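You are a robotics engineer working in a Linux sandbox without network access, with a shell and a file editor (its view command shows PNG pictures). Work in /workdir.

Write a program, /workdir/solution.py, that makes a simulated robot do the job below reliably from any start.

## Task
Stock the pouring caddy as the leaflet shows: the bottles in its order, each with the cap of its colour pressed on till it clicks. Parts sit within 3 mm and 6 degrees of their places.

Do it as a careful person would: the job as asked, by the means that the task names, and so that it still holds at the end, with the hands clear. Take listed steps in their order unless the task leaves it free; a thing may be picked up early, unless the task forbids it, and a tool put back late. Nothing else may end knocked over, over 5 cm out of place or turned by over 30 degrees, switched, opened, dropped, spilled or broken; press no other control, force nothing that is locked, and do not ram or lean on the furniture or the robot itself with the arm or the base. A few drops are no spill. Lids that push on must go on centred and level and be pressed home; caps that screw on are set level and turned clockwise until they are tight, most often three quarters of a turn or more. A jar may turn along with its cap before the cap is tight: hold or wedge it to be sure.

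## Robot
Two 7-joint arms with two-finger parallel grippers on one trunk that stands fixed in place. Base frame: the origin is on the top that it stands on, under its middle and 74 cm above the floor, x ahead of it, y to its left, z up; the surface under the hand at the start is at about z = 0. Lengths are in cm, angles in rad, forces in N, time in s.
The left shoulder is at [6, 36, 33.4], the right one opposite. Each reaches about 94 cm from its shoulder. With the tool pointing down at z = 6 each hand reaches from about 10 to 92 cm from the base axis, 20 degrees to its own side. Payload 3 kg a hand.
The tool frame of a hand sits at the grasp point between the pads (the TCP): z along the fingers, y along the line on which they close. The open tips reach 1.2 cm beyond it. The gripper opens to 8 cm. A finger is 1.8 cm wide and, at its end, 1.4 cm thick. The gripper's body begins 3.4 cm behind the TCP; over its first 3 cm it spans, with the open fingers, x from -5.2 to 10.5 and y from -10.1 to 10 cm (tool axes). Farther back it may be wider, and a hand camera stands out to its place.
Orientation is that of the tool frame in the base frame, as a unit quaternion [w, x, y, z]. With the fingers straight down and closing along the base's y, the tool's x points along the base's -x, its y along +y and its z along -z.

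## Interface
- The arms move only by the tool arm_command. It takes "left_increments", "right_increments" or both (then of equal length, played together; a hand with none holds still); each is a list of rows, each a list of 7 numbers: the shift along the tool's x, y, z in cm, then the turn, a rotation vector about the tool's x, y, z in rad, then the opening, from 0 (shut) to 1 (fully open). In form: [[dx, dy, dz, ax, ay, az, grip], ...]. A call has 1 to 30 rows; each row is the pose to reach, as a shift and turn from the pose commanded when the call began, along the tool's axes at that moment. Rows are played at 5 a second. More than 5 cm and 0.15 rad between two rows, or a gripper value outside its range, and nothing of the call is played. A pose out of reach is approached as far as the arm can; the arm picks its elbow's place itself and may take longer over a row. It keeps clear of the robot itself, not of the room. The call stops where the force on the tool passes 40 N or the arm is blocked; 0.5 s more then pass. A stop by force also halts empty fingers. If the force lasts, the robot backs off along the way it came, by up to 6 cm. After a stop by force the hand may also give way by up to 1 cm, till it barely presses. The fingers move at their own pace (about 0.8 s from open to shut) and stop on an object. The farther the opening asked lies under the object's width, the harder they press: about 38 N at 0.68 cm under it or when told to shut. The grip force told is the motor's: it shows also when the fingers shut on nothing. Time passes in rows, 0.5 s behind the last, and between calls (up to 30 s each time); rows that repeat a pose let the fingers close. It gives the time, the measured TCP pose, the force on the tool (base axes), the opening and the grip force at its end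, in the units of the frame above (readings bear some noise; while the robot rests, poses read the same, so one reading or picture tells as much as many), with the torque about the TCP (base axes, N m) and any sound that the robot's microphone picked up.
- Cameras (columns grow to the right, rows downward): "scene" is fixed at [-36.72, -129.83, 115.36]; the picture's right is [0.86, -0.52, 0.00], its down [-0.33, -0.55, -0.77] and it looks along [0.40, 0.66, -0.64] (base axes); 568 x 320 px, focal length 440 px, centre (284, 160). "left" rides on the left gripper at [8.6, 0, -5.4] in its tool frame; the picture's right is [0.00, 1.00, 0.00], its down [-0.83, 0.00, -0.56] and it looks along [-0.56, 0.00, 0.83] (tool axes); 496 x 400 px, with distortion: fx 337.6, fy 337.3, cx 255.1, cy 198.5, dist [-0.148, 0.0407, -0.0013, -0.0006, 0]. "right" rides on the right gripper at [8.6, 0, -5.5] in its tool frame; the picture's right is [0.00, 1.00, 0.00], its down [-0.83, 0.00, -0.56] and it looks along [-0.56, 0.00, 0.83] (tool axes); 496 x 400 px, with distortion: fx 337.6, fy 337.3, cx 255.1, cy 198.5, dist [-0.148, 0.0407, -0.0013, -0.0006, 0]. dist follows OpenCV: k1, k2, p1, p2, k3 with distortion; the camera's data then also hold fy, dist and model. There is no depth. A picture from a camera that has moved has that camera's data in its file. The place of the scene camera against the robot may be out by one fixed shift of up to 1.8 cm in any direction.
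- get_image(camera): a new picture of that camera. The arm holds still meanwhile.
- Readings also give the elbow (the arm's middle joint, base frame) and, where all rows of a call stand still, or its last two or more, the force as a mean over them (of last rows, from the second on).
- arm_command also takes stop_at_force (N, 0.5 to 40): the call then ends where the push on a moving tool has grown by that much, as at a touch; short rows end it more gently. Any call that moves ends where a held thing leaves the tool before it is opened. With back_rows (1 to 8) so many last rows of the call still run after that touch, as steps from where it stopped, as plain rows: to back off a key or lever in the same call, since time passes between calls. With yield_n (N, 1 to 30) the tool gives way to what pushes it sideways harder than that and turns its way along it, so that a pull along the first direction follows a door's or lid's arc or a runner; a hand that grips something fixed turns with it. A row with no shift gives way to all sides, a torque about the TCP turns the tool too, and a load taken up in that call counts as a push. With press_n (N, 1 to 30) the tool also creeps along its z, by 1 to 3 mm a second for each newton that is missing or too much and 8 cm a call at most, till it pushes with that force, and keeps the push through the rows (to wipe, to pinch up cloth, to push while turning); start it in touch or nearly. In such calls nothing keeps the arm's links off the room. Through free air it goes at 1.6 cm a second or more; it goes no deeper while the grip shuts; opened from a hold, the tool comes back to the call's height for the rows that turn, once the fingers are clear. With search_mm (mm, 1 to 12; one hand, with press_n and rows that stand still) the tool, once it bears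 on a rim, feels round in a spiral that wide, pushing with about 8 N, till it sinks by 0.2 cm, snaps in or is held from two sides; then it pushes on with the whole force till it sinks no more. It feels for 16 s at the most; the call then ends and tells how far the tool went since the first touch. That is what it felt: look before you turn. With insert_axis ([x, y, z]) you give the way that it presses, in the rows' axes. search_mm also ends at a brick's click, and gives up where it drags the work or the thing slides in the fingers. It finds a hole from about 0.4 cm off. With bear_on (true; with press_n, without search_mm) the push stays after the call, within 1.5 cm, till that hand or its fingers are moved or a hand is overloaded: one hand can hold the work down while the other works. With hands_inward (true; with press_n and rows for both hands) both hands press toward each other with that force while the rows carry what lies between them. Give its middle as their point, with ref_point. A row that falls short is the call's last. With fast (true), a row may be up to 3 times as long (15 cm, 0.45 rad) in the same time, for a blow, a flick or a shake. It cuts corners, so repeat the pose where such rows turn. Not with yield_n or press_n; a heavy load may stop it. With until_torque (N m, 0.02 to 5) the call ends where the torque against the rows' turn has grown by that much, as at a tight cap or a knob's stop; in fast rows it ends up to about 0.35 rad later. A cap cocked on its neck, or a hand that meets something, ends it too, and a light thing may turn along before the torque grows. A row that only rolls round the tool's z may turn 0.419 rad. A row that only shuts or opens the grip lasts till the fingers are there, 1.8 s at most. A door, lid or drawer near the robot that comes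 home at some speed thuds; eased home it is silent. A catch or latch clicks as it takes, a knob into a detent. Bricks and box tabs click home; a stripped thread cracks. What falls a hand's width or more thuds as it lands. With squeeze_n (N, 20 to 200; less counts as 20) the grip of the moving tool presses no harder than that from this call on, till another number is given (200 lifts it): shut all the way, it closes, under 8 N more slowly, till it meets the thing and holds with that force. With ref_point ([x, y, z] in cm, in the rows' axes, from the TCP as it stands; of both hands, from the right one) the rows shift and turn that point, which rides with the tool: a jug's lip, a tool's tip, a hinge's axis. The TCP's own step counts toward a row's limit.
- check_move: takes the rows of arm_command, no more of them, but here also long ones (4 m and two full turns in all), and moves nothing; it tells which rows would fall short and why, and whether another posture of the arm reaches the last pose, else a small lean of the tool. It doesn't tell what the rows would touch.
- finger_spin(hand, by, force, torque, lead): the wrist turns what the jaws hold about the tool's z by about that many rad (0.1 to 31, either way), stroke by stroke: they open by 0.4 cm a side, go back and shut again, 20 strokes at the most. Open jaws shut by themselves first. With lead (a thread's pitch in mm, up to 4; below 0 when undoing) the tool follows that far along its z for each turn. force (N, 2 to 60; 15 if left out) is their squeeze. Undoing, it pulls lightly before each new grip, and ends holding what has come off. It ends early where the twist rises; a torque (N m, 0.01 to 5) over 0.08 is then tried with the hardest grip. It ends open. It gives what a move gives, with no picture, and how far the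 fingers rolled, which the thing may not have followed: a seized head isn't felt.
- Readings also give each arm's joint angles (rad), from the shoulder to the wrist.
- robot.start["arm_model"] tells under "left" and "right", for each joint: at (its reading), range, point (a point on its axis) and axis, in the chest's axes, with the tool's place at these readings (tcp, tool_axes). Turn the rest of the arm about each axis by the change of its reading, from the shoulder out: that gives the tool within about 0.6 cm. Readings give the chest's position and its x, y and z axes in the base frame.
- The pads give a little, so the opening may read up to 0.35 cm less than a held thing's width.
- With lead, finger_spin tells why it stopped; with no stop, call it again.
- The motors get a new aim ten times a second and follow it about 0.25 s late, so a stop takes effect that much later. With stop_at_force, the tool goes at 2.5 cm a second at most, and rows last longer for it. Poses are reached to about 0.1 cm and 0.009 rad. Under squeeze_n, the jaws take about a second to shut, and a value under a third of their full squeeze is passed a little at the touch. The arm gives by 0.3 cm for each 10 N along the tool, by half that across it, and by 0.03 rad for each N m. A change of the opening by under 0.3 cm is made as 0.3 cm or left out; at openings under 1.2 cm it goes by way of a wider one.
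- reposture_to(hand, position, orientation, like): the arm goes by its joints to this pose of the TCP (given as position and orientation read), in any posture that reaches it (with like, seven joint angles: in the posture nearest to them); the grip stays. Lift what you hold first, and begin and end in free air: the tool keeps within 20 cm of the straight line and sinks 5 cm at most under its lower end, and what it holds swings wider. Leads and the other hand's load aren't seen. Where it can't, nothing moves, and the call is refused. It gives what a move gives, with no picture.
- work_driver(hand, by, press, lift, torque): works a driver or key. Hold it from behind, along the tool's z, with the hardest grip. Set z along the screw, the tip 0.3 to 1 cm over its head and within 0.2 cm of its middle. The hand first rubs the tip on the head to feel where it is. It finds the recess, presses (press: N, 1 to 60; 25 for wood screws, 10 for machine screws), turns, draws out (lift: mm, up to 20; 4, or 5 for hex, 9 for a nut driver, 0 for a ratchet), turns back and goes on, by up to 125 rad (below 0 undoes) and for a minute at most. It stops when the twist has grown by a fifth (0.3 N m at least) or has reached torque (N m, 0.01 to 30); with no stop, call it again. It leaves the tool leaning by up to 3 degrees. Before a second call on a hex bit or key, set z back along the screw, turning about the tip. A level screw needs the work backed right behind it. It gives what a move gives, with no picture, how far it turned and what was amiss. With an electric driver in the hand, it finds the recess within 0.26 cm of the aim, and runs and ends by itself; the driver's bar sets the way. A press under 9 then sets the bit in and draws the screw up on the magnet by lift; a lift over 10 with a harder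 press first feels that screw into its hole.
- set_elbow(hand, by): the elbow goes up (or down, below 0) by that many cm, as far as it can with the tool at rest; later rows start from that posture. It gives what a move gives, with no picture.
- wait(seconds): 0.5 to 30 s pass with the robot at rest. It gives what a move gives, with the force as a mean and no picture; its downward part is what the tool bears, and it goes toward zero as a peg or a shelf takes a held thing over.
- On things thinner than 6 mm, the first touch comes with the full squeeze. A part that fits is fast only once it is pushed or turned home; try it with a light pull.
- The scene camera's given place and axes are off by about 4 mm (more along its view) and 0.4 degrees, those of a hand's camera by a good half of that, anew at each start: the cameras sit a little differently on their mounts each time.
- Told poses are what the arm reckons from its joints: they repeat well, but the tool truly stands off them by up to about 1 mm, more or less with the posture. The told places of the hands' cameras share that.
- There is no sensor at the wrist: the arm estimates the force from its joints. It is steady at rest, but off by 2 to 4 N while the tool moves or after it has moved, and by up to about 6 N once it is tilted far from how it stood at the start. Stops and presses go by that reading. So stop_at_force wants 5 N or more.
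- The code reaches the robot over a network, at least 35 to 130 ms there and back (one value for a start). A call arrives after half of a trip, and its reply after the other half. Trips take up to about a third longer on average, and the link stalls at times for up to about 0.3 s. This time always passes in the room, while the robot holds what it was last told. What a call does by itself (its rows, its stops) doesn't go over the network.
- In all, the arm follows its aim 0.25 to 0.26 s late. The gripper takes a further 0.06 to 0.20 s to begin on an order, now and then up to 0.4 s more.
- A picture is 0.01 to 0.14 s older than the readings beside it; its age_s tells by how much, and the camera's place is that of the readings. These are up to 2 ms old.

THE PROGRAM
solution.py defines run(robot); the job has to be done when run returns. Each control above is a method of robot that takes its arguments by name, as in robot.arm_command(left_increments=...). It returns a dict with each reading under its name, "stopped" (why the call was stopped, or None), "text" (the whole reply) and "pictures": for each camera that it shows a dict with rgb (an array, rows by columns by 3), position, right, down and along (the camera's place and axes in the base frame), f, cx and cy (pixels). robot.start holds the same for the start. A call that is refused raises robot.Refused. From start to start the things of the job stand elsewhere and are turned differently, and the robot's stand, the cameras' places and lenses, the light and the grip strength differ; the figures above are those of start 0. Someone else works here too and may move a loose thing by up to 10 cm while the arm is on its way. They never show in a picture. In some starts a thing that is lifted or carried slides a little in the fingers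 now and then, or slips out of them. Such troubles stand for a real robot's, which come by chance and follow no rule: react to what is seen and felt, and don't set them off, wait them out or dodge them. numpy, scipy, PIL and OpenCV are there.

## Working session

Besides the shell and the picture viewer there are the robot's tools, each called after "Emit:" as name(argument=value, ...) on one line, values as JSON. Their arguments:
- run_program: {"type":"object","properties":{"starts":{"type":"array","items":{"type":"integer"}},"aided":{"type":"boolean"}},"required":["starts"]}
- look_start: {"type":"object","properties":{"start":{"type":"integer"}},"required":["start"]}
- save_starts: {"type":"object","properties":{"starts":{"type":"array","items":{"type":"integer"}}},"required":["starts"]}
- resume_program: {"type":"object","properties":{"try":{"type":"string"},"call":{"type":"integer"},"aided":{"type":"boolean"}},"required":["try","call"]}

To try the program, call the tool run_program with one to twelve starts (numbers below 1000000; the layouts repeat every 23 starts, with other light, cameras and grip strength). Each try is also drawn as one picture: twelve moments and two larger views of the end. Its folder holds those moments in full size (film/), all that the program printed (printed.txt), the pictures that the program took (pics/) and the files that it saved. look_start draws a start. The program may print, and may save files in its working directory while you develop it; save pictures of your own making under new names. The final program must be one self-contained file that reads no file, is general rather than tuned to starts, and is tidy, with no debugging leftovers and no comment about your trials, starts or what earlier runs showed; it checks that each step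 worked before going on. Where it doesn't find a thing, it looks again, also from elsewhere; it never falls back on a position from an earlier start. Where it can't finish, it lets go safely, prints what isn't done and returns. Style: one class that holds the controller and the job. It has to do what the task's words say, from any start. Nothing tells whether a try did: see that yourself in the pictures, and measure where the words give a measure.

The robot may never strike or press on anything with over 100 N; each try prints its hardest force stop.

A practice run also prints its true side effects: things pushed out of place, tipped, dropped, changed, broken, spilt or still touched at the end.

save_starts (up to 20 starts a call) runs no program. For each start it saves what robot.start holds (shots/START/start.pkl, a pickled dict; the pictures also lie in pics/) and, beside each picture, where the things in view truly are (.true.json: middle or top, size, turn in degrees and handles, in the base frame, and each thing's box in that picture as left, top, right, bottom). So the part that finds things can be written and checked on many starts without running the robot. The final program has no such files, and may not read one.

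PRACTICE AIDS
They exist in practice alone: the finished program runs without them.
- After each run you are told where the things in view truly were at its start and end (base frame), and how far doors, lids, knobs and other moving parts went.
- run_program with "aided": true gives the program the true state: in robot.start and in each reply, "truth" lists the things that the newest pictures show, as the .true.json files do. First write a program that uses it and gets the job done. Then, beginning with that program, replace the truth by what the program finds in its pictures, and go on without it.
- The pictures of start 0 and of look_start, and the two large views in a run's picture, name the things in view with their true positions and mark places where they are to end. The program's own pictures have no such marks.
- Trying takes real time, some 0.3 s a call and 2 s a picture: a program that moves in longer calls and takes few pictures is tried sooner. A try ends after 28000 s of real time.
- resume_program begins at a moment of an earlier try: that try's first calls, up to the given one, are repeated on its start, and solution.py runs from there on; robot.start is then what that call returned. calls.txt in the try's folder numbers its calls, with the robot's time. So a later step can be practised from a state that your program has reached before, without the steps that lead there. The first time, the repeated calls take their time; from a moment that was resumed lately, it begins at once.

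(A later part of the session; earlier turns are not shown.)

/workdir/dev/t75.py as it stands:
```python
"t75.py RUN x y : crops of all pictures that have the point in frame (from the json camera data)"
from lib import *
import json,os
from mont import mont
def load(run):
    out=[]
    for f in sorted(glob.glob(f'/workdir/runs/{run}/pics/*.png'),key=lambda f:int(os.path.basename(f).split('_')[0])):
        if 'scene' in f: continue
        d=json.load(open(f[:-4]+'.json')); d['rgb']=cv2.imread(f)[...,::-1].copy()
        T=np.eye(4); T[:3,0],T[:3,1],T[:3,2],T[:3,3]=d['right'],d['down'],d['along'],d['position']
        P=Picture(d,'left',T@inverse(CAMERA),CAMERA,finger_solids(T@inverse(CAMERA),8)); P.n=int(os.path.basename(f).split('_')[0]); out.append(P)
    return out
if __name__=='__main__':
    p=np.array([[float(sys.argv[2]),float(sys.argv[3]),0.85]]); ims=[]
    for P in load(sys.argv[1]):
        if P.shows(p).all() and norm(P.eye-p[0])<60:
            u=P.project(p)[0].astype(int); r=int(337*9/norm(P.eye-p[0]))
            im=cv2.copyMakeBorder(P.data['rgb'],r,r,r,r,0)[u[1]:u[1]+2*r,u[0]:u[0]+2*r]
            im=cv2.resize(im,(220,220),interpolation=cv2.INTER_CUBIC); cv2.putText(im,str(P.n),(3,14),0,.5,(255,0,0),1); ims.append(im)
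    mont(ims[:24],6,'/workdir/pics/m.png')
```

```bash
cd /workdir; sed -n 1,250p src/70_handling.py
```

```text
    # ---- planning picks and places

    def obstacles(self, thing):
        """What a hand at the thing must keep clear of, the arms aside."""
        return Solids(TRUNK + [zone._replace(pad=BERTH - 0.2) for zone in FOOT_ZONES] + self.room_solids + self.solids(thing))

    def reach(self, hand, grip, thing, poses, costs=(0.0,), head_on=False):
        """The cheapest way to hold the thing by that grip in one of the poses: from straight above, or head on along the fingers."""
        poses = (np.array(poses)[:, None] @ thing.shape.turns).reshape(-1, 4, 4)
        tools = poses @ grip.pose
        costs = np.repeat(costs, len(thing.shape.turns)) + grip.cost + 3 * np.abs(tools[:, 2, 1]) + self.rng.uniform(0, 0.7 * self.setbacks)
        lifts = -tools[:, :3, 2] if head_on else np.tile(UP, (len(tools), 1))
        usable = np.flatnonzero(is_over_table(tools, grip))
        if not len(usable):
            return None
        fingers, scene = np.vstack([finger_spheres(opening_for(grip)), finger_spheres(grip.width)]), self.obstacles(thing)
        for part, least, wanted in ((HAND_SPHERES, 0.25, 0.8), (fingers, 0.05, 0.3)):
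            centres = np.hstack([carry(tools[usable], part[:, :3]) + run * lifts[usable, None] for run in np.linspace(0, thing.shape.clearing, 3)])
            gaps = scene.room(centres, np.tile(part[:, 3], 3))
            costs[usable] += 3 * np.exp(-np.maximum(gaps, 0) / wanted)
            usable = usable[gaps > least]
            if not len(usable):
                return None
        postures, index = solve_postures(hand, tools[usable], 41)
        is_near_other, options = norm((poses[0] - ARM_FOOT[OTHER[hand]])[:2, 3]) < 36, []
        for park in self.parks(OTHER[hand]):
            if len(postures) and (is_near_other or not options):
                totals = costs[usable[index]] + self.effort(hand, postures, park)
                order = np.argsort(totals)
                best = np.r_[order[:300], order[300::len(order) // 400 + 1]]
                chosen = usable[index[best]]
                options += filter(None, [self.descent(hand, grip, thing, park, postures[best], poses[chosen], lifts[chosen], totals[best])])
        return cheapest(options)

    def descent(self, hand, grip, thing, park, postures, poses, lifts, costs):
        """Of the postures that hold the thing in the poses, the cheapest to which the arm can come down."""
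        scene, spheres = self.scene(hand, park, 0, thing), hand_spheres(opening_for(grip))
        gaps = arm_room(hand, postures, spheres[:7], *scene)
        if gaps.max() <= 0:
            return None
        postures, poses, lifts, costs = (values[gaps > 0] for values in (postures, poses, lifts, costs + 2 * np.exp(-np.maximum(gaps, 0) / 1.5)))
        loaded, tools = with_load(spheres, thing, grip), poses @ grip.pose
        full = CRUISE - (carry(tools[0], loaded[:, :3])[:, 2] - loaded[:, 3]).min()
        runs = np.linspace(0, max(full, 7), 13)[:, None, None]
        beyond = np.maximum(runs - thing.shape.clearing, 0)
        is_beyond = beyond.ravel() > 0
        outward = unit((tools - ARM_FOOT[hand])[:, :3, 3] * (1, 1, 0))
        for extra, slant in enumerate((0 * outward, -tools[:, :3, 2] * (1, 1, 0), outward, 2 * outward - 0.5 * UP, np.eye(3)[0] + 0 * outward)):
            paths, counts = follow(hand, postures, shifts((runs - beyond) * lifts + beyond * (UP + slant)) @ tools)
            totals, found = costs + 0.15 * (len(runs) - counts), []
            hopeful = [option for option in np.argsort(totals) if counts[option] > 4]
            for option in hopeful[:8] + hopeful[8::6]:
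                if found and totals[option] > min(found)[0]:
                    break
                path, steps = paths[option, :counts[option]], slice(counts[option])
                gaps = np.where(is_beyond[steps], arm_room(hand, path, loaded, *scene), arm_room(hand, path, spheres, *scene))
                to_thing = arm_room(hand, path, spheres, Solids(replace(thing, pose=poses[option]).solids))
                is_open = np.cumprod((gaps > np.linspace(-0.2, 0.8, 13)[steps]) & (to_thing > -0.1)) > 0
                tops = np.flatnonzero(is_open & is_beyond[steps] & (np.minimum(gaps, to_thing) > 1.5))
                if len(tops) and is_open[4]:
                    sums = costs[option] + 0.15 * (len(runs) - 1 - tops) + np.maximum.accumulate(self.aversion(hand, path, park))[tops]
                    found.append((sums.min(), option, tops[np.argmin(sums)]))
            if found:
                cost, option, top = min(found)
                return Reach(cost + min(extra, 1), hand, grip, poses[option], paths[option, top], park, lifts[option])
        return None

    def snatches(self, cap, width):
        """Ways to get a cap out of a corner with a loose grip, whichever way it lies: random tries, of which the roomiest breed.

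        In a wide grip the cap may lie nearer to one finger, which then sweeps it to the middle.
        """
        low, high = np.array([(0, -1.1, -1.4, 1.4 - width / 2, 0.5), (2 * np.pi, 1.1, 1.4, width / 2 - 1.4, 0.85)])
        grip = Grip(shift(z=1.8) @ DOWN, width, 4 + 0.4 * width, True)
        spheres, scene = hand_spheres(opening_for(grip)), self.obstacles(cap)
        spheres, tries = np.vstack([spheres, spheres - (0, 0, CAP.clearing, 0)]), self.rng.uniform(low, high, (2000, 5))
        for count in (80, 60, 0):
            tools = shift(*cap.middle) @ turn("z", tries[:, 0]) @ shifts(tries[:, 2:]) @ turn("y", tries[:, 1]) @ DOWN
            gaps = scene.room(carry(tools, spheres[:, :3]), spheres[:, 3]) - 9 * ~is_over_table(tools, grip)
            order = np.argsort(0.1 * tries[:, 2] ** 2 - np.minimum(gaps, 0.5) + self.rng.uniform(0, 0.1, len(gaps)))
            chosen = tries[order[:240]]
            tries = np.clip(tries[order[:count]].repeat(12, 0) + 0.04 * (high - low) * self.rng.normal(size=(12 * count, 5)), low, high)
        poses, costs = tools[order[:240]] @ inverse(grip.pose), 3 * chosen[:, 2] ** 2 + 0.3 * np.abs(chosen[:, 3]) + 3 * (chosen[:, 4] - 0.5)
        picks, stand_in = [], replace(cap, shape=replace(CAP, spins=1))
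        for hand, part in itertools.product(HANDS, (0, 1)):
            if pick := self.reach(hand, grip, stand_in, poses[part::2], costs[part::2], True):
                tool = pick.pose @ grip.pose
                swept = shift(*tool[:3, 1] * (tool[:3, 1] @ (tool[:3, 3] - cap.middle))) @ cap.pose
                picks.append(pick._replace(pose=swept, grip=grip._replace(pose=inverse(swept) @ tool)))
        return picks

    def reach_seat(self, hand, grip, thing):
        """Like reach, for the thing's seat; what slides in far may be let go above it."""
        if grip.loose or not self.is_ready(thing):
            return None
        drops = np.arange(0, thing.shape.drop + 0.1, 0.5)
        return self.reach(hand, grip, thing, [shift(z=drop) @ thing.goal for drop in drops], drops)

    def free_places(self, thing, avoid=()):
        """Places on the table where the thing can be put down, the roomy ones near the caddy first."""
        clearance = CELL * ndimage.distance_transform_edt(np.pad(self.free, 1))[1:-1:10, 1:-1:10].ravel()
        places = self.grid[::10, ::10].reshape(-1, 3)
        around_it = Solids(self.solids(thing) + TRUNK + FOOT_ZONES + [drum(14, 0, 5, shift(*place)) for place in avoid])
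        clearance = np.minimum(clearance, around_it.room(places[:, None] + UP, np.array([7.0])) + 7)
        order = np.argsort(0.5 * norm(places - self.grid.mean((0, 1))) - 4 * clearance + np.abs(places[:, 0] - 35))
        chosen = []
        for place in places[order][clearance[order] > min(thing.shape.radius, 4) + 2]:
            if all(norm(place - other) > 9 for other in chosen):
                chosen.append(place)
        return chosen[:10]

    def reach_stopover(self, hand, grip, thing, avoid=()):
        """A way to put the thing down: best so that it can be seated from there, else as near to its usual rest as may be."""
        finishers, options = self.finishers(thing), []
        rank = thing.shape.best_rest(grip)
        for place in self.free_places(thing, avoid):
            for rest in thing.shape.rests[rank:max(rank + 1, 2)]:
                for angle in around(1 if thing.shape.spins == ROUND and abs(rest[2, 2]) > 0.9 else 8):
                    pose = shift(*place) @ turn("z", angle) @ rest
                    if put := self.reach(hand, grip, thing, [pose, shift(z=0.3) @ pose], (0, 3)):
                        takes = filter(None, (self.reach(*finisher, thing, [pose], head_on=True) for finisher in finishers))
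                        options.append(put._replace(cost=put.cost + min((take.cost for take in takes), default=30 + rest[2, 2] ** 2)))
            if sum(option.cost < 30 or rank or not finishers for option in options) > 2:
                break
        return cheapest(options)

    def finishers(self, thing):
        """The hands and the usual grips with which the thing can be seated."""
        return [(hand, grip) for hand in HANDS for grip in thing.shape.grips if self.reach_seat(hand, grip, thing)]

    def plan_pick(self, thing, avoid=()):
        """The best way to take the thing: so that it can be seated at once, else, or to clear some places, for a stopover."""
        picks = []
        for choice in (thing.shape.grips, thing.shape.spare_grips):
            direct = []
            for grip, hand in itertools.product(sorted(choice, key=lambda grip: grip.cost), HANDS):
                if direct and 2 * grip.cost + 2 > min(direct)[0]:
                    break
                if norm(((thing.pose @ grip.pose)[:3, 3] - thing.middle)[:2]) > thing.shape.lever:
                    continue
                if pick := self.reach(hand, grip, thing, [thing.pose], head_on=thing.base is None):
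                    picks.append(pick)
                    if put := not avoid and self.reach_seat(hand, grip, thing):
                        direct.append((pick.cost + put.cost, len(picks) - 1))
            if direct:
                return picks[min(direct)[1]]
            if any(pick.cost < 9 and not thing.shape.best_rest(pick.grip) for pick in picks):
                break
        else:
            for width in (2.8, 5.0, 7.1) if thing.shape is CAP else ():
                if width < 3 or min((pick.cost for pick in picks), default=99) > 16:
                    picks += self.snatches(thing, width)
        for pick in sorted(picks, key=lambda pick: pick.cost + 6 * thing.shape.best_rest(pick.grip))[:6]:
            if self.reach_stopover(pick.hand, pick.grip, thing, avoid):
                return pick
        return None

    def plan_drag(self, thing):
        """A way to set the shut fingers on a thing and a pull that takes it to where there is more room: the best of random tries."""
        grip, scene, own = Grip(DOWN, 0, 0), self.obstacles(thing), Solids(thing.solids)
        spheres, skin = hand_spheres(opening_for(grip)), carry(thing.pose, thing.shape.skin) + 0.4 * UP
        spins, tilts, ways, lengths = self.rng.uniform((0, -0.5, 0, 1), (2 * np.pi, 0.9, 2 * np.pi, 9), (3000, 4)).T
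        tools = shift(*thing.middle) @ turn("z", spins) @ turn("y", tilts) @ DOWN @ shift(z=-1.2)
        pulls, sunk = turn("z", ways)[:, :3, 0] * lengths[:, None], np.arange(len(tools))
        while len(sunk):
            tools[sunk, 2, 3] += 0.1
            sunk = sunk[own.room(carry(tools[sunk], spheres[:, :3]), spheres[:, 3]) < 0.25]
        costs = 2 * np.abs(tilts) - scene.room((thing.middle + pulls)[:, None] + UP, np.array([7.0])) + 0.1 * norm(thing.middle + pulls - self.grid.mean((0, 1)))
        usable, least = np.argsort(costs), min(scene.room(skin[None], np.zeros(1))[0], 0.2) - 0.05
        for share in (0, 0.15, 0.3, 0.5, 0.75, 1):
            runs = share * pulls[usable, None]
            usable = usable[(scene.room(skin + runs, np.zeros(1)) > least) & (scene.room(carry(tools[usable], spheres[:, :3]) + runs - 0.3 * UP, spheres[:, 3]) > 0)]
        fingertip = Thing(Shape("spot", [Part(np.zeros((1, 3)))], [drum(0, 0, 0)], spins=1), "")
        for index, hand in itertools.product(usable[:40], HANDS):
            if way := self.reach(hand, grip, fingertip, [tools[index] @ DOWN], head_on=False):
                start = tool_at(hand, way.posture)
                legs = [np.linspace(a, b, 8)[1:, None] for a, b in ((start, tools[index]), (tools[index], shift(*pulls[index]) @ tools[index]))]
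                path, count = follow(hand, way.posture[None], np.vstack(legs))
                if count == 14 and arm_room(hand, path[0], spheres[:7], *self.scene(hand, way.park, 0, thing)).min() > 0:
                    return way, pulls[index]
        return None

    # ---- picking and placing

    def held(self):
        """The load, as it is now in the hand."""
        return replace(self.load.thing, pose=self.tool(self.load.hand) @ inverse(self.load.grip.pose))

    def settle(self, hand, goal, point, tolerance):
        """Nudges the tool until a point that rides with it is where it would be with the tool at the goal."""
        for _ in range(4):
            tool = self.tool(hand)
            miss = (carry(goal, [point]) - carry(tool, [point]))[0]
            if norm(miss * (1, 1, 0.4)) < tolerance:
                break
            self.glide(hand, shift(*0.8 * miss) @ tool)

    def check_load(self):
        thing, hand, grip = self.load
        if not (1.3 if grip.loose else max(grip.width - 0.5, 0.08)) < self.read(hand, "finger_gap") < grip.width + 0.3:
            self.last_seen[thing] = self.held()
            self.load = None
            raise Setback(f"the {thing} is not in the fingers")

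    def pick(self, thing, way):
        _, hand, grip, pose, posture, park, lift = way
        hold, clearing = inverse(thing.pose) @ pose @ grip.pose, thing.shape.clearing
        self.travel(hand, posture, park)
        self.review(self.picture(hand), thing)
        if norm((thing.pose @ hold - pose @ grip.pose)[:3, 3]) > 1.2:
            raise Setback(f"the {thing} has shifted")
        self.opening[hand] = opening_for(grip)
        self.come_down(hand, thing.pose @ hold, lift, clearing)
        self.review(self.picture(hand), thing)
        goal = thing.pose @ hold
        is_shallow = thing.shape in PLATES and grip.width > 1 and not thing.base
        above = shift(z=0.25 * is_shallow) @ goal
        self.approach(hand, shift(*(clearing - 0.5) * lift) @ above, above, stride=0.7, stop_at_force=7)
        self.settle(hand, above, np.zeros(3), 0.13)
        if is_shallow:
            self.glide(hand, shift(z=-0.25) @ goal, stride=0.06, stop_at_force=5)
        slack = inverse(goal) @ self.tool(hand)
        self.set_fingers(hand, 0, squeeze_n=thing.shape.squeeze)
        self.load = Load(thing, hand, grip._replace(pose=grip.pose @ shift(slack[0, 3], 0, slack[2, 3])))
        self.missed[thing].append(thing.pose)
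        self.move(thing, None)
        thing.base, self.misses = None, 0
        self.check_load()
        self.missed[thing].clear()
        self.rise(hand)
        self.check_load()

    def aim(self, host):
        """Looks at the load and at what it goes into, and corrects where both are taken to be."""
        thing, hand, grip = self.load
        picture = self.picture(hand)
        self.check_load()
        spin = 0.01 * (thing.shape.spins < ROUND)
        axes = shift(*picture.tool[:3, 3]) @ turn("z", heading(picture.tool[:3, 1]) - np.pi / 2)
        kept, slid, swung = (0.015, 0.015, 0.02, 0.008, 0.012, spin), (0.06, 0.03, 0.5, 0.01, 0.04, spin), (0.1, 0.02, 0.1, 0.008, 0.12, spin)
        found = clearest(*(sight(self.held(), [picture], self.solids(), spread, axes, TRUST) for spread in (kept, slid, swung)))
        if found.score > 0.4 * thing.shape.sure and not grip.loose:
            self.load = Load(thing, hand, grip._replace(pose=inverse(found.pose) @ picture.tool))
        self.review(picture, self.caddy)
        if host and host.base:
            spread = np.add(sliding(host, 0.04), (0, 0, 0.02, 0, 0, 0))
            self.move(host, fit(host, [picture], self.solids(host) + self.held().solids, spread).pose)

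    def check_grip(self):
        """Lets the other hand look how a plate has swung between the pads; its own hand sees it only edge on."""
```

```bash
cd /workdir; sed -n 251,420p src/70_handling.py; cat src/80_job.py
```

```text
        thing, hand, grip = self.load
        tool = self.tool(hand)
        headings = heading(tool[:3, 1]) + np.add.outer((0, np.pi), np.linspace(-0.7, 0.7, 5)).ravel()
        picture = self.look(self.held().probes, 30, (1.1, 1.25, 1.4), headings, hands=[OTHER[hand]])
        found = best_of(sight(self.held(), [picture], self.solids(), (0.2, 0.1, 0.3, 0, swing, 0), tool, TRUST) for swing in (0.05, 0.15))
        if found.score > thing.shape.sure:
            moved = six_of(inverse(tool) @ found.pose @ grip.pose) * (1, 0, 1, 0, 1, 0)
            self.load = Load(thing, hand, grip._replace(pose=grip.pose @ inverse(motion(moved))))

    def edge_in(self, rim):
        """Works a sharp-edged load over the rim, one corner first; where that meets the rim, it tries a little to the side.

        Tells if the arm had the room to cant the load.
        """
        thing, hand, grip = self.load
        corners, steps = (np.array(column) for column in zip(*thing.shape.ways_in))
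        tools = rim @ steps @ grip.pose
        canted = follow(hand, np.tile(self.posture(hand), (len(tools), 1)), [tools[:, 1]] * 2)[0][:, -1]
        gaps = np.minimum(arm_room(hand, canted, hand_spheres(grip.width), *self.scene(hand, self.posture(OTHER[hand]), 0)), 20 * limit_room(canted).min(1) - 1)
        gaps[follow(hand, canted, [tools[:, 1]])[1] == 0] = -9
        if gaps.max() < 0:
            return False
        merits = np.minimum(gaps, 1) - 0.1 * norm((corners - grip.pose[:3, 3])[:, :2]) + self.rng.uniform(0, 0.7 * self.misses, len(gaps))
        best = np.argmax(merits - 99 * (gaps < 0))
        aside = unit(np.cross(UP, rim[:3, :3] @ corners[best]))
        for count, offset in enumerate(self.rng.normal(0, 0.04 * min(self.misses, 3)) + np.array((0, 0.1, -0.1, 0.2, -0.2, 0.3, -0.3))):
            goal = shift(*offset * aside) @ tools[best, 0]
            self.approach(hand, shift(z=0.5 * bool(count)) @ self.tool(hand), goal, stride=0.7)
            self.settle(hand, goal, carry(inverse(grip.pose), [corners[best]])[0], 0.045)
            _, dipped, pressed, upright, centred = tools[best] @ inverse(tools[best, 0]) @ self.tool(hand)
            if not self.glide(hand, dipped, stride=0.2, stop_at_force=6) and (self.tool(hand) - dipped)[2, 3] < 0.125:
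                self.glide(hand, pressed, stride=0.2, start=dipped)
                if not self.glide(hand, upright, centred, stride=0.2, start=pressed, stop_at_force=12):
                    return True
                break
        raise Setback(f"the {thing} does not go in")

    def lower(self, pose, force):
        """Lowers the load to that pose or until it meets that force, and tells how far it stays off."""
        hand = self.load.hand
        self.glide(hand, shift(z=pose[2, 3] - self.held().pose[2, 3] - 0.1) @ self.tool(hand), stride=0.4, stop_at_force=force)
        self.check_load()
        off = (self.held().pose - pose)[:3, 3]
        return off[2] if norm(off[:2]) < 0.7 else np.inf

    def slide_in(self, pose, entry):
        """Lowers the load to that pose; where it meets a rim, it feels for the opening."""
        thing, hand, _ = self.load
        slack = np.clip(entry / 2, 0.4, 0.8)
        if (height := self.lower(pose, 7)) > slack:
            if height > entry - 0.6 > 0 and thing.shape not in PLATES:
                self.play(hand, np.zeros((2, 6)), press_n=8, search_mm=min(4 + 2 * self.misses, 9), insert_axis=(-self.tool(hand)[2, :3]).tolist())
                self.check_load()
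            if self.lower(pose, 14) > (slack if entry else 1.4):
                raise Setback(f"the {thing} does not go in")

    def press_on(self):
        """Presses the cap in the fingers down, ever harder, until it clicks."""
        cap, hand, _ = self.load
        for force in (22, 30, 37):
            if "snap" not in self.heard:
                self.glide(hand, shift(z=-1.8) @ self.tool(hand), stride=0.15, stop_at_force=force)
        if "snap" not in self.heard:
            raise Setback(f"the {cap} has not clicked")

    def place(self, put, host):
        """Brings the load down as planned, into the host or onto the table, and lets go."""
        thing, hand, grip = self.load
        local = inverse(host.pose) @ put.pose if host else put.pose
        entry = thing.shape.entry - (put.pose - thing.goal)[2, 3] if host else 0
        self.travel(hand, put.posture, put.park)
        for height in (thing.shape.clearing, entry + 0.35 if host else 1.5):
            self.aim(host)
            pose = host.pose @ local if host else local
            self.come_down(hand, pose @ self.load.grip.pose, UP, height)
        is_canted = host and thing.shape.corner and (self.misses != 2 or thing.shape in PLATES)
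        if not (is_canted and self.edge_in(shift(z=entry) @ pose)):
            self.settle(hand, shift(z=height) @ pose @ self.load.grip.pose, inverse(self.load.grip.pose)[:3, 3], 0.045 if host else 0.3)
        self.heard = ""
        self.slide_in(pose, entry)
        if host and thing.shape is CAP:
            self.press_on()
            self.done.add(thing)
        self.release(thing.goal if host else pose, host)
        if not host and (grip.loose or self.misses):
            self.move(thing, None)

    def release(self, pose, base):
        """Lets go of the load, which is in that pose, and takes the hand up."""
        thing, hand, grip = self.load
        self.set_fingers(hand, opening_for(grip))
        self.load, thing.base = None, base
        self.move(thing, pose)
        self.rise(hand)
        self.set_fingers(hand, FULL_GAP)

    def let_go(self):
        """Sets the load down as it is held: on a free place if the arm gets there, else where it is."""
        thing, hand, grip = self.load
        grounded = shift(z=-carry(self.held().pose, thing.shape.points)[:, 2].min()) @ self.held().pose
        centred = shift(*-self.held().middle[:2]) @ grounded
        poses = [shift(*place) @ turn("z", angle) @ centred for place in self.free_places(thing)[:4] for angle in around(4)]
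        with suppress(Setback):
            if put := poses and self.reach(hand, grip, thing, poses, np.zeros(len(poses))):
                self.travel(hand, put.posture, put.park)
                grounded = put.pose
        with suppress(Setback):
            self.come_down(hand, grounded @ grip.pose, UP, 0, stop_at_force=7)
        self.release(self.held().pose, None)
        self.move(thing, None)

    def drag(self, thing, way, pull):
        """Presses lightly on a thing with the shut fingers and pulls it along."""
        hand = way.hand
        self.travel(hand, way.posture, way.park)
        self.review(self.picture(hand), thing)
        self.opening[hand] = 0.0
        self.come_down(hand, way.pose @ way.grip.pose, UP, 0.5)
        self.glide(hand, shift(z=-1.3) @ self.tool(hand), stride=0.15, stop_at_force=5)
        pressed = shift(z=-0.2) @ self.tool(hand)
        self.glide(hand, pressed, shift(*pull) @ pressed, stride=0.7, stop_at_force=18)
        self.move(thing, shift(*(self.tool(hand) - pressed)[:3, 3]) @ thing.pose)
        thing.base = None

    def blockers(self, thing):
        """The fewest of the nearest loose things without which the thing could be picked up, the farthest of them first."""
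        loose = [other for other in self.stock if other.pose is not None and other.base is None and other is not thing]
        near = sorted((other for other in loose if norm(other.middle - thing.middle) < 22), key=lambda other: norm(other.middle - thing.middle))
        poses, count = [other.pose for other in near], len(near)
        for other in near:
            other.pose = None
        while count and self.plan_pick(thing):
            count -= 1
            near[count].pose = poses[count]
        for other, pose in zip(near, poses):
            other.pose = pose
        return near[count::-1] if count < len(near) else []

    def take(self, thing):
        """Picks the thing up. If it is hemmed in, picks up what is in the way instead, or else drags it free."""
        if way := self.plan_pick(thing):
            return self.pick(thing, way)
        for other in self.blockers(thing):
            if way := self.plan_pick(other, [thing.middle]):
                return self.pick(other, way)
        self.missed[thing].append(thing.pose)
        if dragging := self.plan_drag(thing):
            self.drag(thing, *dragging)
        self.move(thing, None)
        raise Setback(f"the {thing} had to be dragged free" if dragging else f"neither hand can get at the {thing}")

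    def deliver(self, due):
        """Seats the load if it is the thing that is due and the grip allows it, else puts it down on the table."""
        if self.misses and self.load.thing.shape in PLATES:
            with suppress(Setback):
                self.check_grip()
        thing, hand, grip = self.load
        seat = thing is due and self.reach_seat(hand, grip, thing)
        avoid = [] if thing is due else [due.middle]
        is_balky = self.misses > (6 if thing.shape in PLATES else 2)
        if stopover := (not seat or is_balky or thing in self.unfaced) and self.reach_stopover(hand, grip, thing, avoid):
            self.place(stopover, None)
        elif seat:
            self.place(seat, thing.host)
        else:
            self.let_go()
            raise Setback(f"there was no good place for the {thing}")

    # ---- the job

    def is_ready(self, thing):
        """Tells if what the thing belongs in or on is in its own place."""
        return thing.host.pose is not None and (thing.host is self.caddy or thing.host in self.done)

    def is_seated(self, thing):
        """Tells if the thing was last seen in its seat."""
        if thing.pose is None or thing.base is not thing.host or thing.shape is CAP:
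            return False
        off = inverse(thing.goal) @ thing.pose
        return norm(off[:3, 3] * (0.6, 0.6, 1) if thing in self.done else off[:3, 3]) < 0.35 and lean(off) < 0.09

    def recover(self):
        """Gets the hands clear of the table after a setback."""
        for hand in HANDS:
            if self.carries(hand):
                with suppress(Setback):
                    self.check_load()
            if not self.load and self.opening[hand] == 0:
                self.set_fingers(hand, max(self.read(hand, "finger_gap") + 0.8, 1.3))
            self.rise(hand)
            if not self.load and self.opening[hand] < FULL_GAP:
                self.set_fingers(hand, FULL_GAP)

    def check_seat(self, thing, pictures):
        """Counts the thing as done if the pictures show it in its seat; else it is stuck or lost."""
        is_seen = self.note(thing, self.sight_seated(thing, pictures), thing.host)
        if is_seen and self.is_seated(thing):
            self.done.add(thing)
            self.move(thing, thing.goal)
        else:
            self.done.discard(thing)
            self.move(thing, thing.pose if is_seen else None)

    def step(self, thing):
        """Takes the thing one move nearer to its seat."""
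        self.find_lost(thing)
        if not self.load and thing in self.unfaced:
            self.face(thing)
        if self.is_seated(thing):
            self.done.add(thing)
            return
        if not self.load:
            self.take(thing)
        hand, is_due = self.load.hand, self.load.thing is thing
        self.deliver(thing)
        if is_due and thing.base and thing not in self.done:
            self.move(thing, None)
            picture = self.picture(hand)
            self.review(picture, self.caddy)
            self.check_seat(thing, [picture])

    def put_in(self, thing):
        """Works on a thing until it is in its seat, cannot be found or has been tried often enough."""
        self.setbacks = 0
        for _ in range(ATTEMPTS):
            try:
                self.step(thing)
            except Setback as setback:
                print(f"{thing}: {setback}")
                self.setbacks, self.misses = self.setbacks + 1, self.misses + 1
                self.recover()
            if thing in self.done or {thing, self.caddy} & self.given_up:
                break
        if self.load:
            self.let_go()

    def inspect(self):
        """Checks that all that has been put in the caddy is still in its seat; a cap has been checked by its click."""
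        if pictures := self.caddy.pose is not None and self.look_round(self.caddy.middle[:2], 38):
            self.refit_caddy(pictures)
            for thing in self.stock:
                if thing in self.done and thing.shape is not CAP and self.is_ready(thing):
                    self.check_seat(thing, pictures)

    def start_up(self):
        """Lifts both hands and draws them back from whatever stands ahead."""
        for hand in HANDS:
            self.calibrate(hand, self.robot.start["pictures"][hand])
            pose = self.tool(hand)
            pose[2, 3] = max(pose[2, 3], 39)
            self.glide(hand, pose)
            pose[0, 3] = min(pose[0, 3], 44)
            self.glide(hand, pose)

    def work(self):
        try:
            self.start_up()
            self.survey()
            for _ in range(PASSES):
                self.given_up.clear()
                for thing in self.stock:
                    if thing not in self.done and (thing.host is self.caddy or thing.host in self.done):
                        self.put_in(thing)
                self.inspect()
                if self.done == set(self.stock):
                    break
            for hand in HANDS:
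                self.park(hand, self.parks(hand)[0])
        except Setback as setback:
            print(f"Stopped: {setback}")
            if self.load:
                self.let_go()
        for thing in self.stock:
            if thing not in self.done:
                print(f"Not done: the {thing} is not in its place.")


def run(robot):
    CaddyStocker(robot).work()
```

```bash
cd /workdir; export OMP_NUM_THREADS=1 OPENBLAS_NUM_THREADS=1; cd dev; time python3 t77.py 024 2>&1 | tail -20; cat build.py; cat sb.py
```

```text
024_start24 
024_start28 
024_start34 blue bottle 1.2/0.1 | green cap 1.2/0.2 | orange cap 1.1/0.1
024_start38 blue bottle 2.4/1.6
024_start48 blue bottle 2.2/1.2
024_start49 
024_start53 
024_start54 
024_start55 sky measuring cup 1.2/0.1
024_start56 
024_start62 red bottle 1.1/0.1
024_start63 blue bottle 2.2/1.2
"usage: build.py final | dev [only=0,1,2] [resume=RUN:CALL (my numbering)] [exp=FILE]"
import sys,glob,pickle,base64,zlib
src=''.join(open(f).read() for f in sorted(glob.glob('/workdir/src/[0-9]*.py')))
if sys.argv[1]=='dev':
    o=dict(a.split('=') for a in sys.argv[2:]); src+=open('/workdir/dev/hook.py').read()
    src+=f"_ONLY = {eval('['+o['only']+']') if 'only' in o else None}\n"
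    if 'resume' in o:
        run,call=o['resume'].split(':'); call=int(call); d=pickle.load(open(f'/workdir/runs/{run}/rec.pkl','rb'))
        k=max(n for n in d['states'] if n<=call); st=d['states'][k]; log=d['log'][:call-d['first']+1]
        for n,note in d['notes']:
            if k<n<=call: st.update(note)
        for nm,kw,r in log:
            if isinstance(r,dict): st['reading'].update({a:b for a,b in r.items() if a not in('pictures','truth')})
            for h in('left','right'):
                if h+'_increments' in kw: st['opening'][h]=kw[h+'_increments'][-1][6]*8
        theirs=d.get('skew',0); theirs+=sum(isinstance(r,str) for _,_,r in log)
        print('resume_program call =',call-theirs)
        src+=f"_FIRST = {call-theirs}\n_STATE = _pickle.loads(_zlib.decompress(_b64.b64decode({base64.b64encode(zlib.compress(pickle.dumps(st)))!r})))\n"
    else: src+="_FIRST, _STATE = 0, None\n"
    if 'exp' in o: src+=open(o['exp']).read()
compile(src,'s','exec'); open('/workdir/solution.py','w').write(src); print(len(src.split('\n')),'lines')
"sb.py RUNPREFIX : setbacks per start, collapsed"
import sys,glob,re,itertools
for d in sorted(glob.glob(f'/workdir/runs/{sys.argv[1]}_start*'),key=lambda d:int(d.split('start')[1])):
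    n=0; ev=[]
    for l in open(d+'/log.txt'):
        m=re.match(r'(== | +)\[(\d+)\]',l)
        if m: n=m.group(2)
        if 'thud' in l: ev.append((n,'THUD'))
        elif l.startswith('survey') and "missing []" not in l: ev.append((n,l.split('caddy')[0].strip()))
        elif 'seated False' in l: ev.append((n,'unseated'))
        elif re.match(r'[a-z]+ [a-z ]+: ',l) and not l.startswith(('survey','not done')):
            t,w=l.strip().split(': ',1); w=w.replace('the '+t,'it').replace('neither hand can take it to its place','NOPLAN').replace('is no longer where it was','GONE').replace('is not in the fingers','EMPTY').replace('stopped in row','row').split('; the commanded')[0]
            ev.append((n,f'{t}: {w[:70]}'))
        elif 'Error' in l: ev.append((n,l.strip()[:60]))
    print(d.split('_')[-1],' | '.join(f'[{g[0][0]}] {k}'+(f' x{len(g)}' if len(g)>1 else '') for k,g in ((k,list(g)) for k,g in itertools.groupby(ev,key=lambda e:e[1]))))
real	2m35.359s
user	2m26.148s
sys	0m0.423s
```

```bash
cd /workdir; python3 dev/build.py dev; rm -rf src_ctx14; cp -r src src_ctx14; df -h /workdir | tail -1; du -sh runs
```

```text
2280 lines
/dev/vda        252G  7.3G   74G   9% /
5.6G	runs
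```

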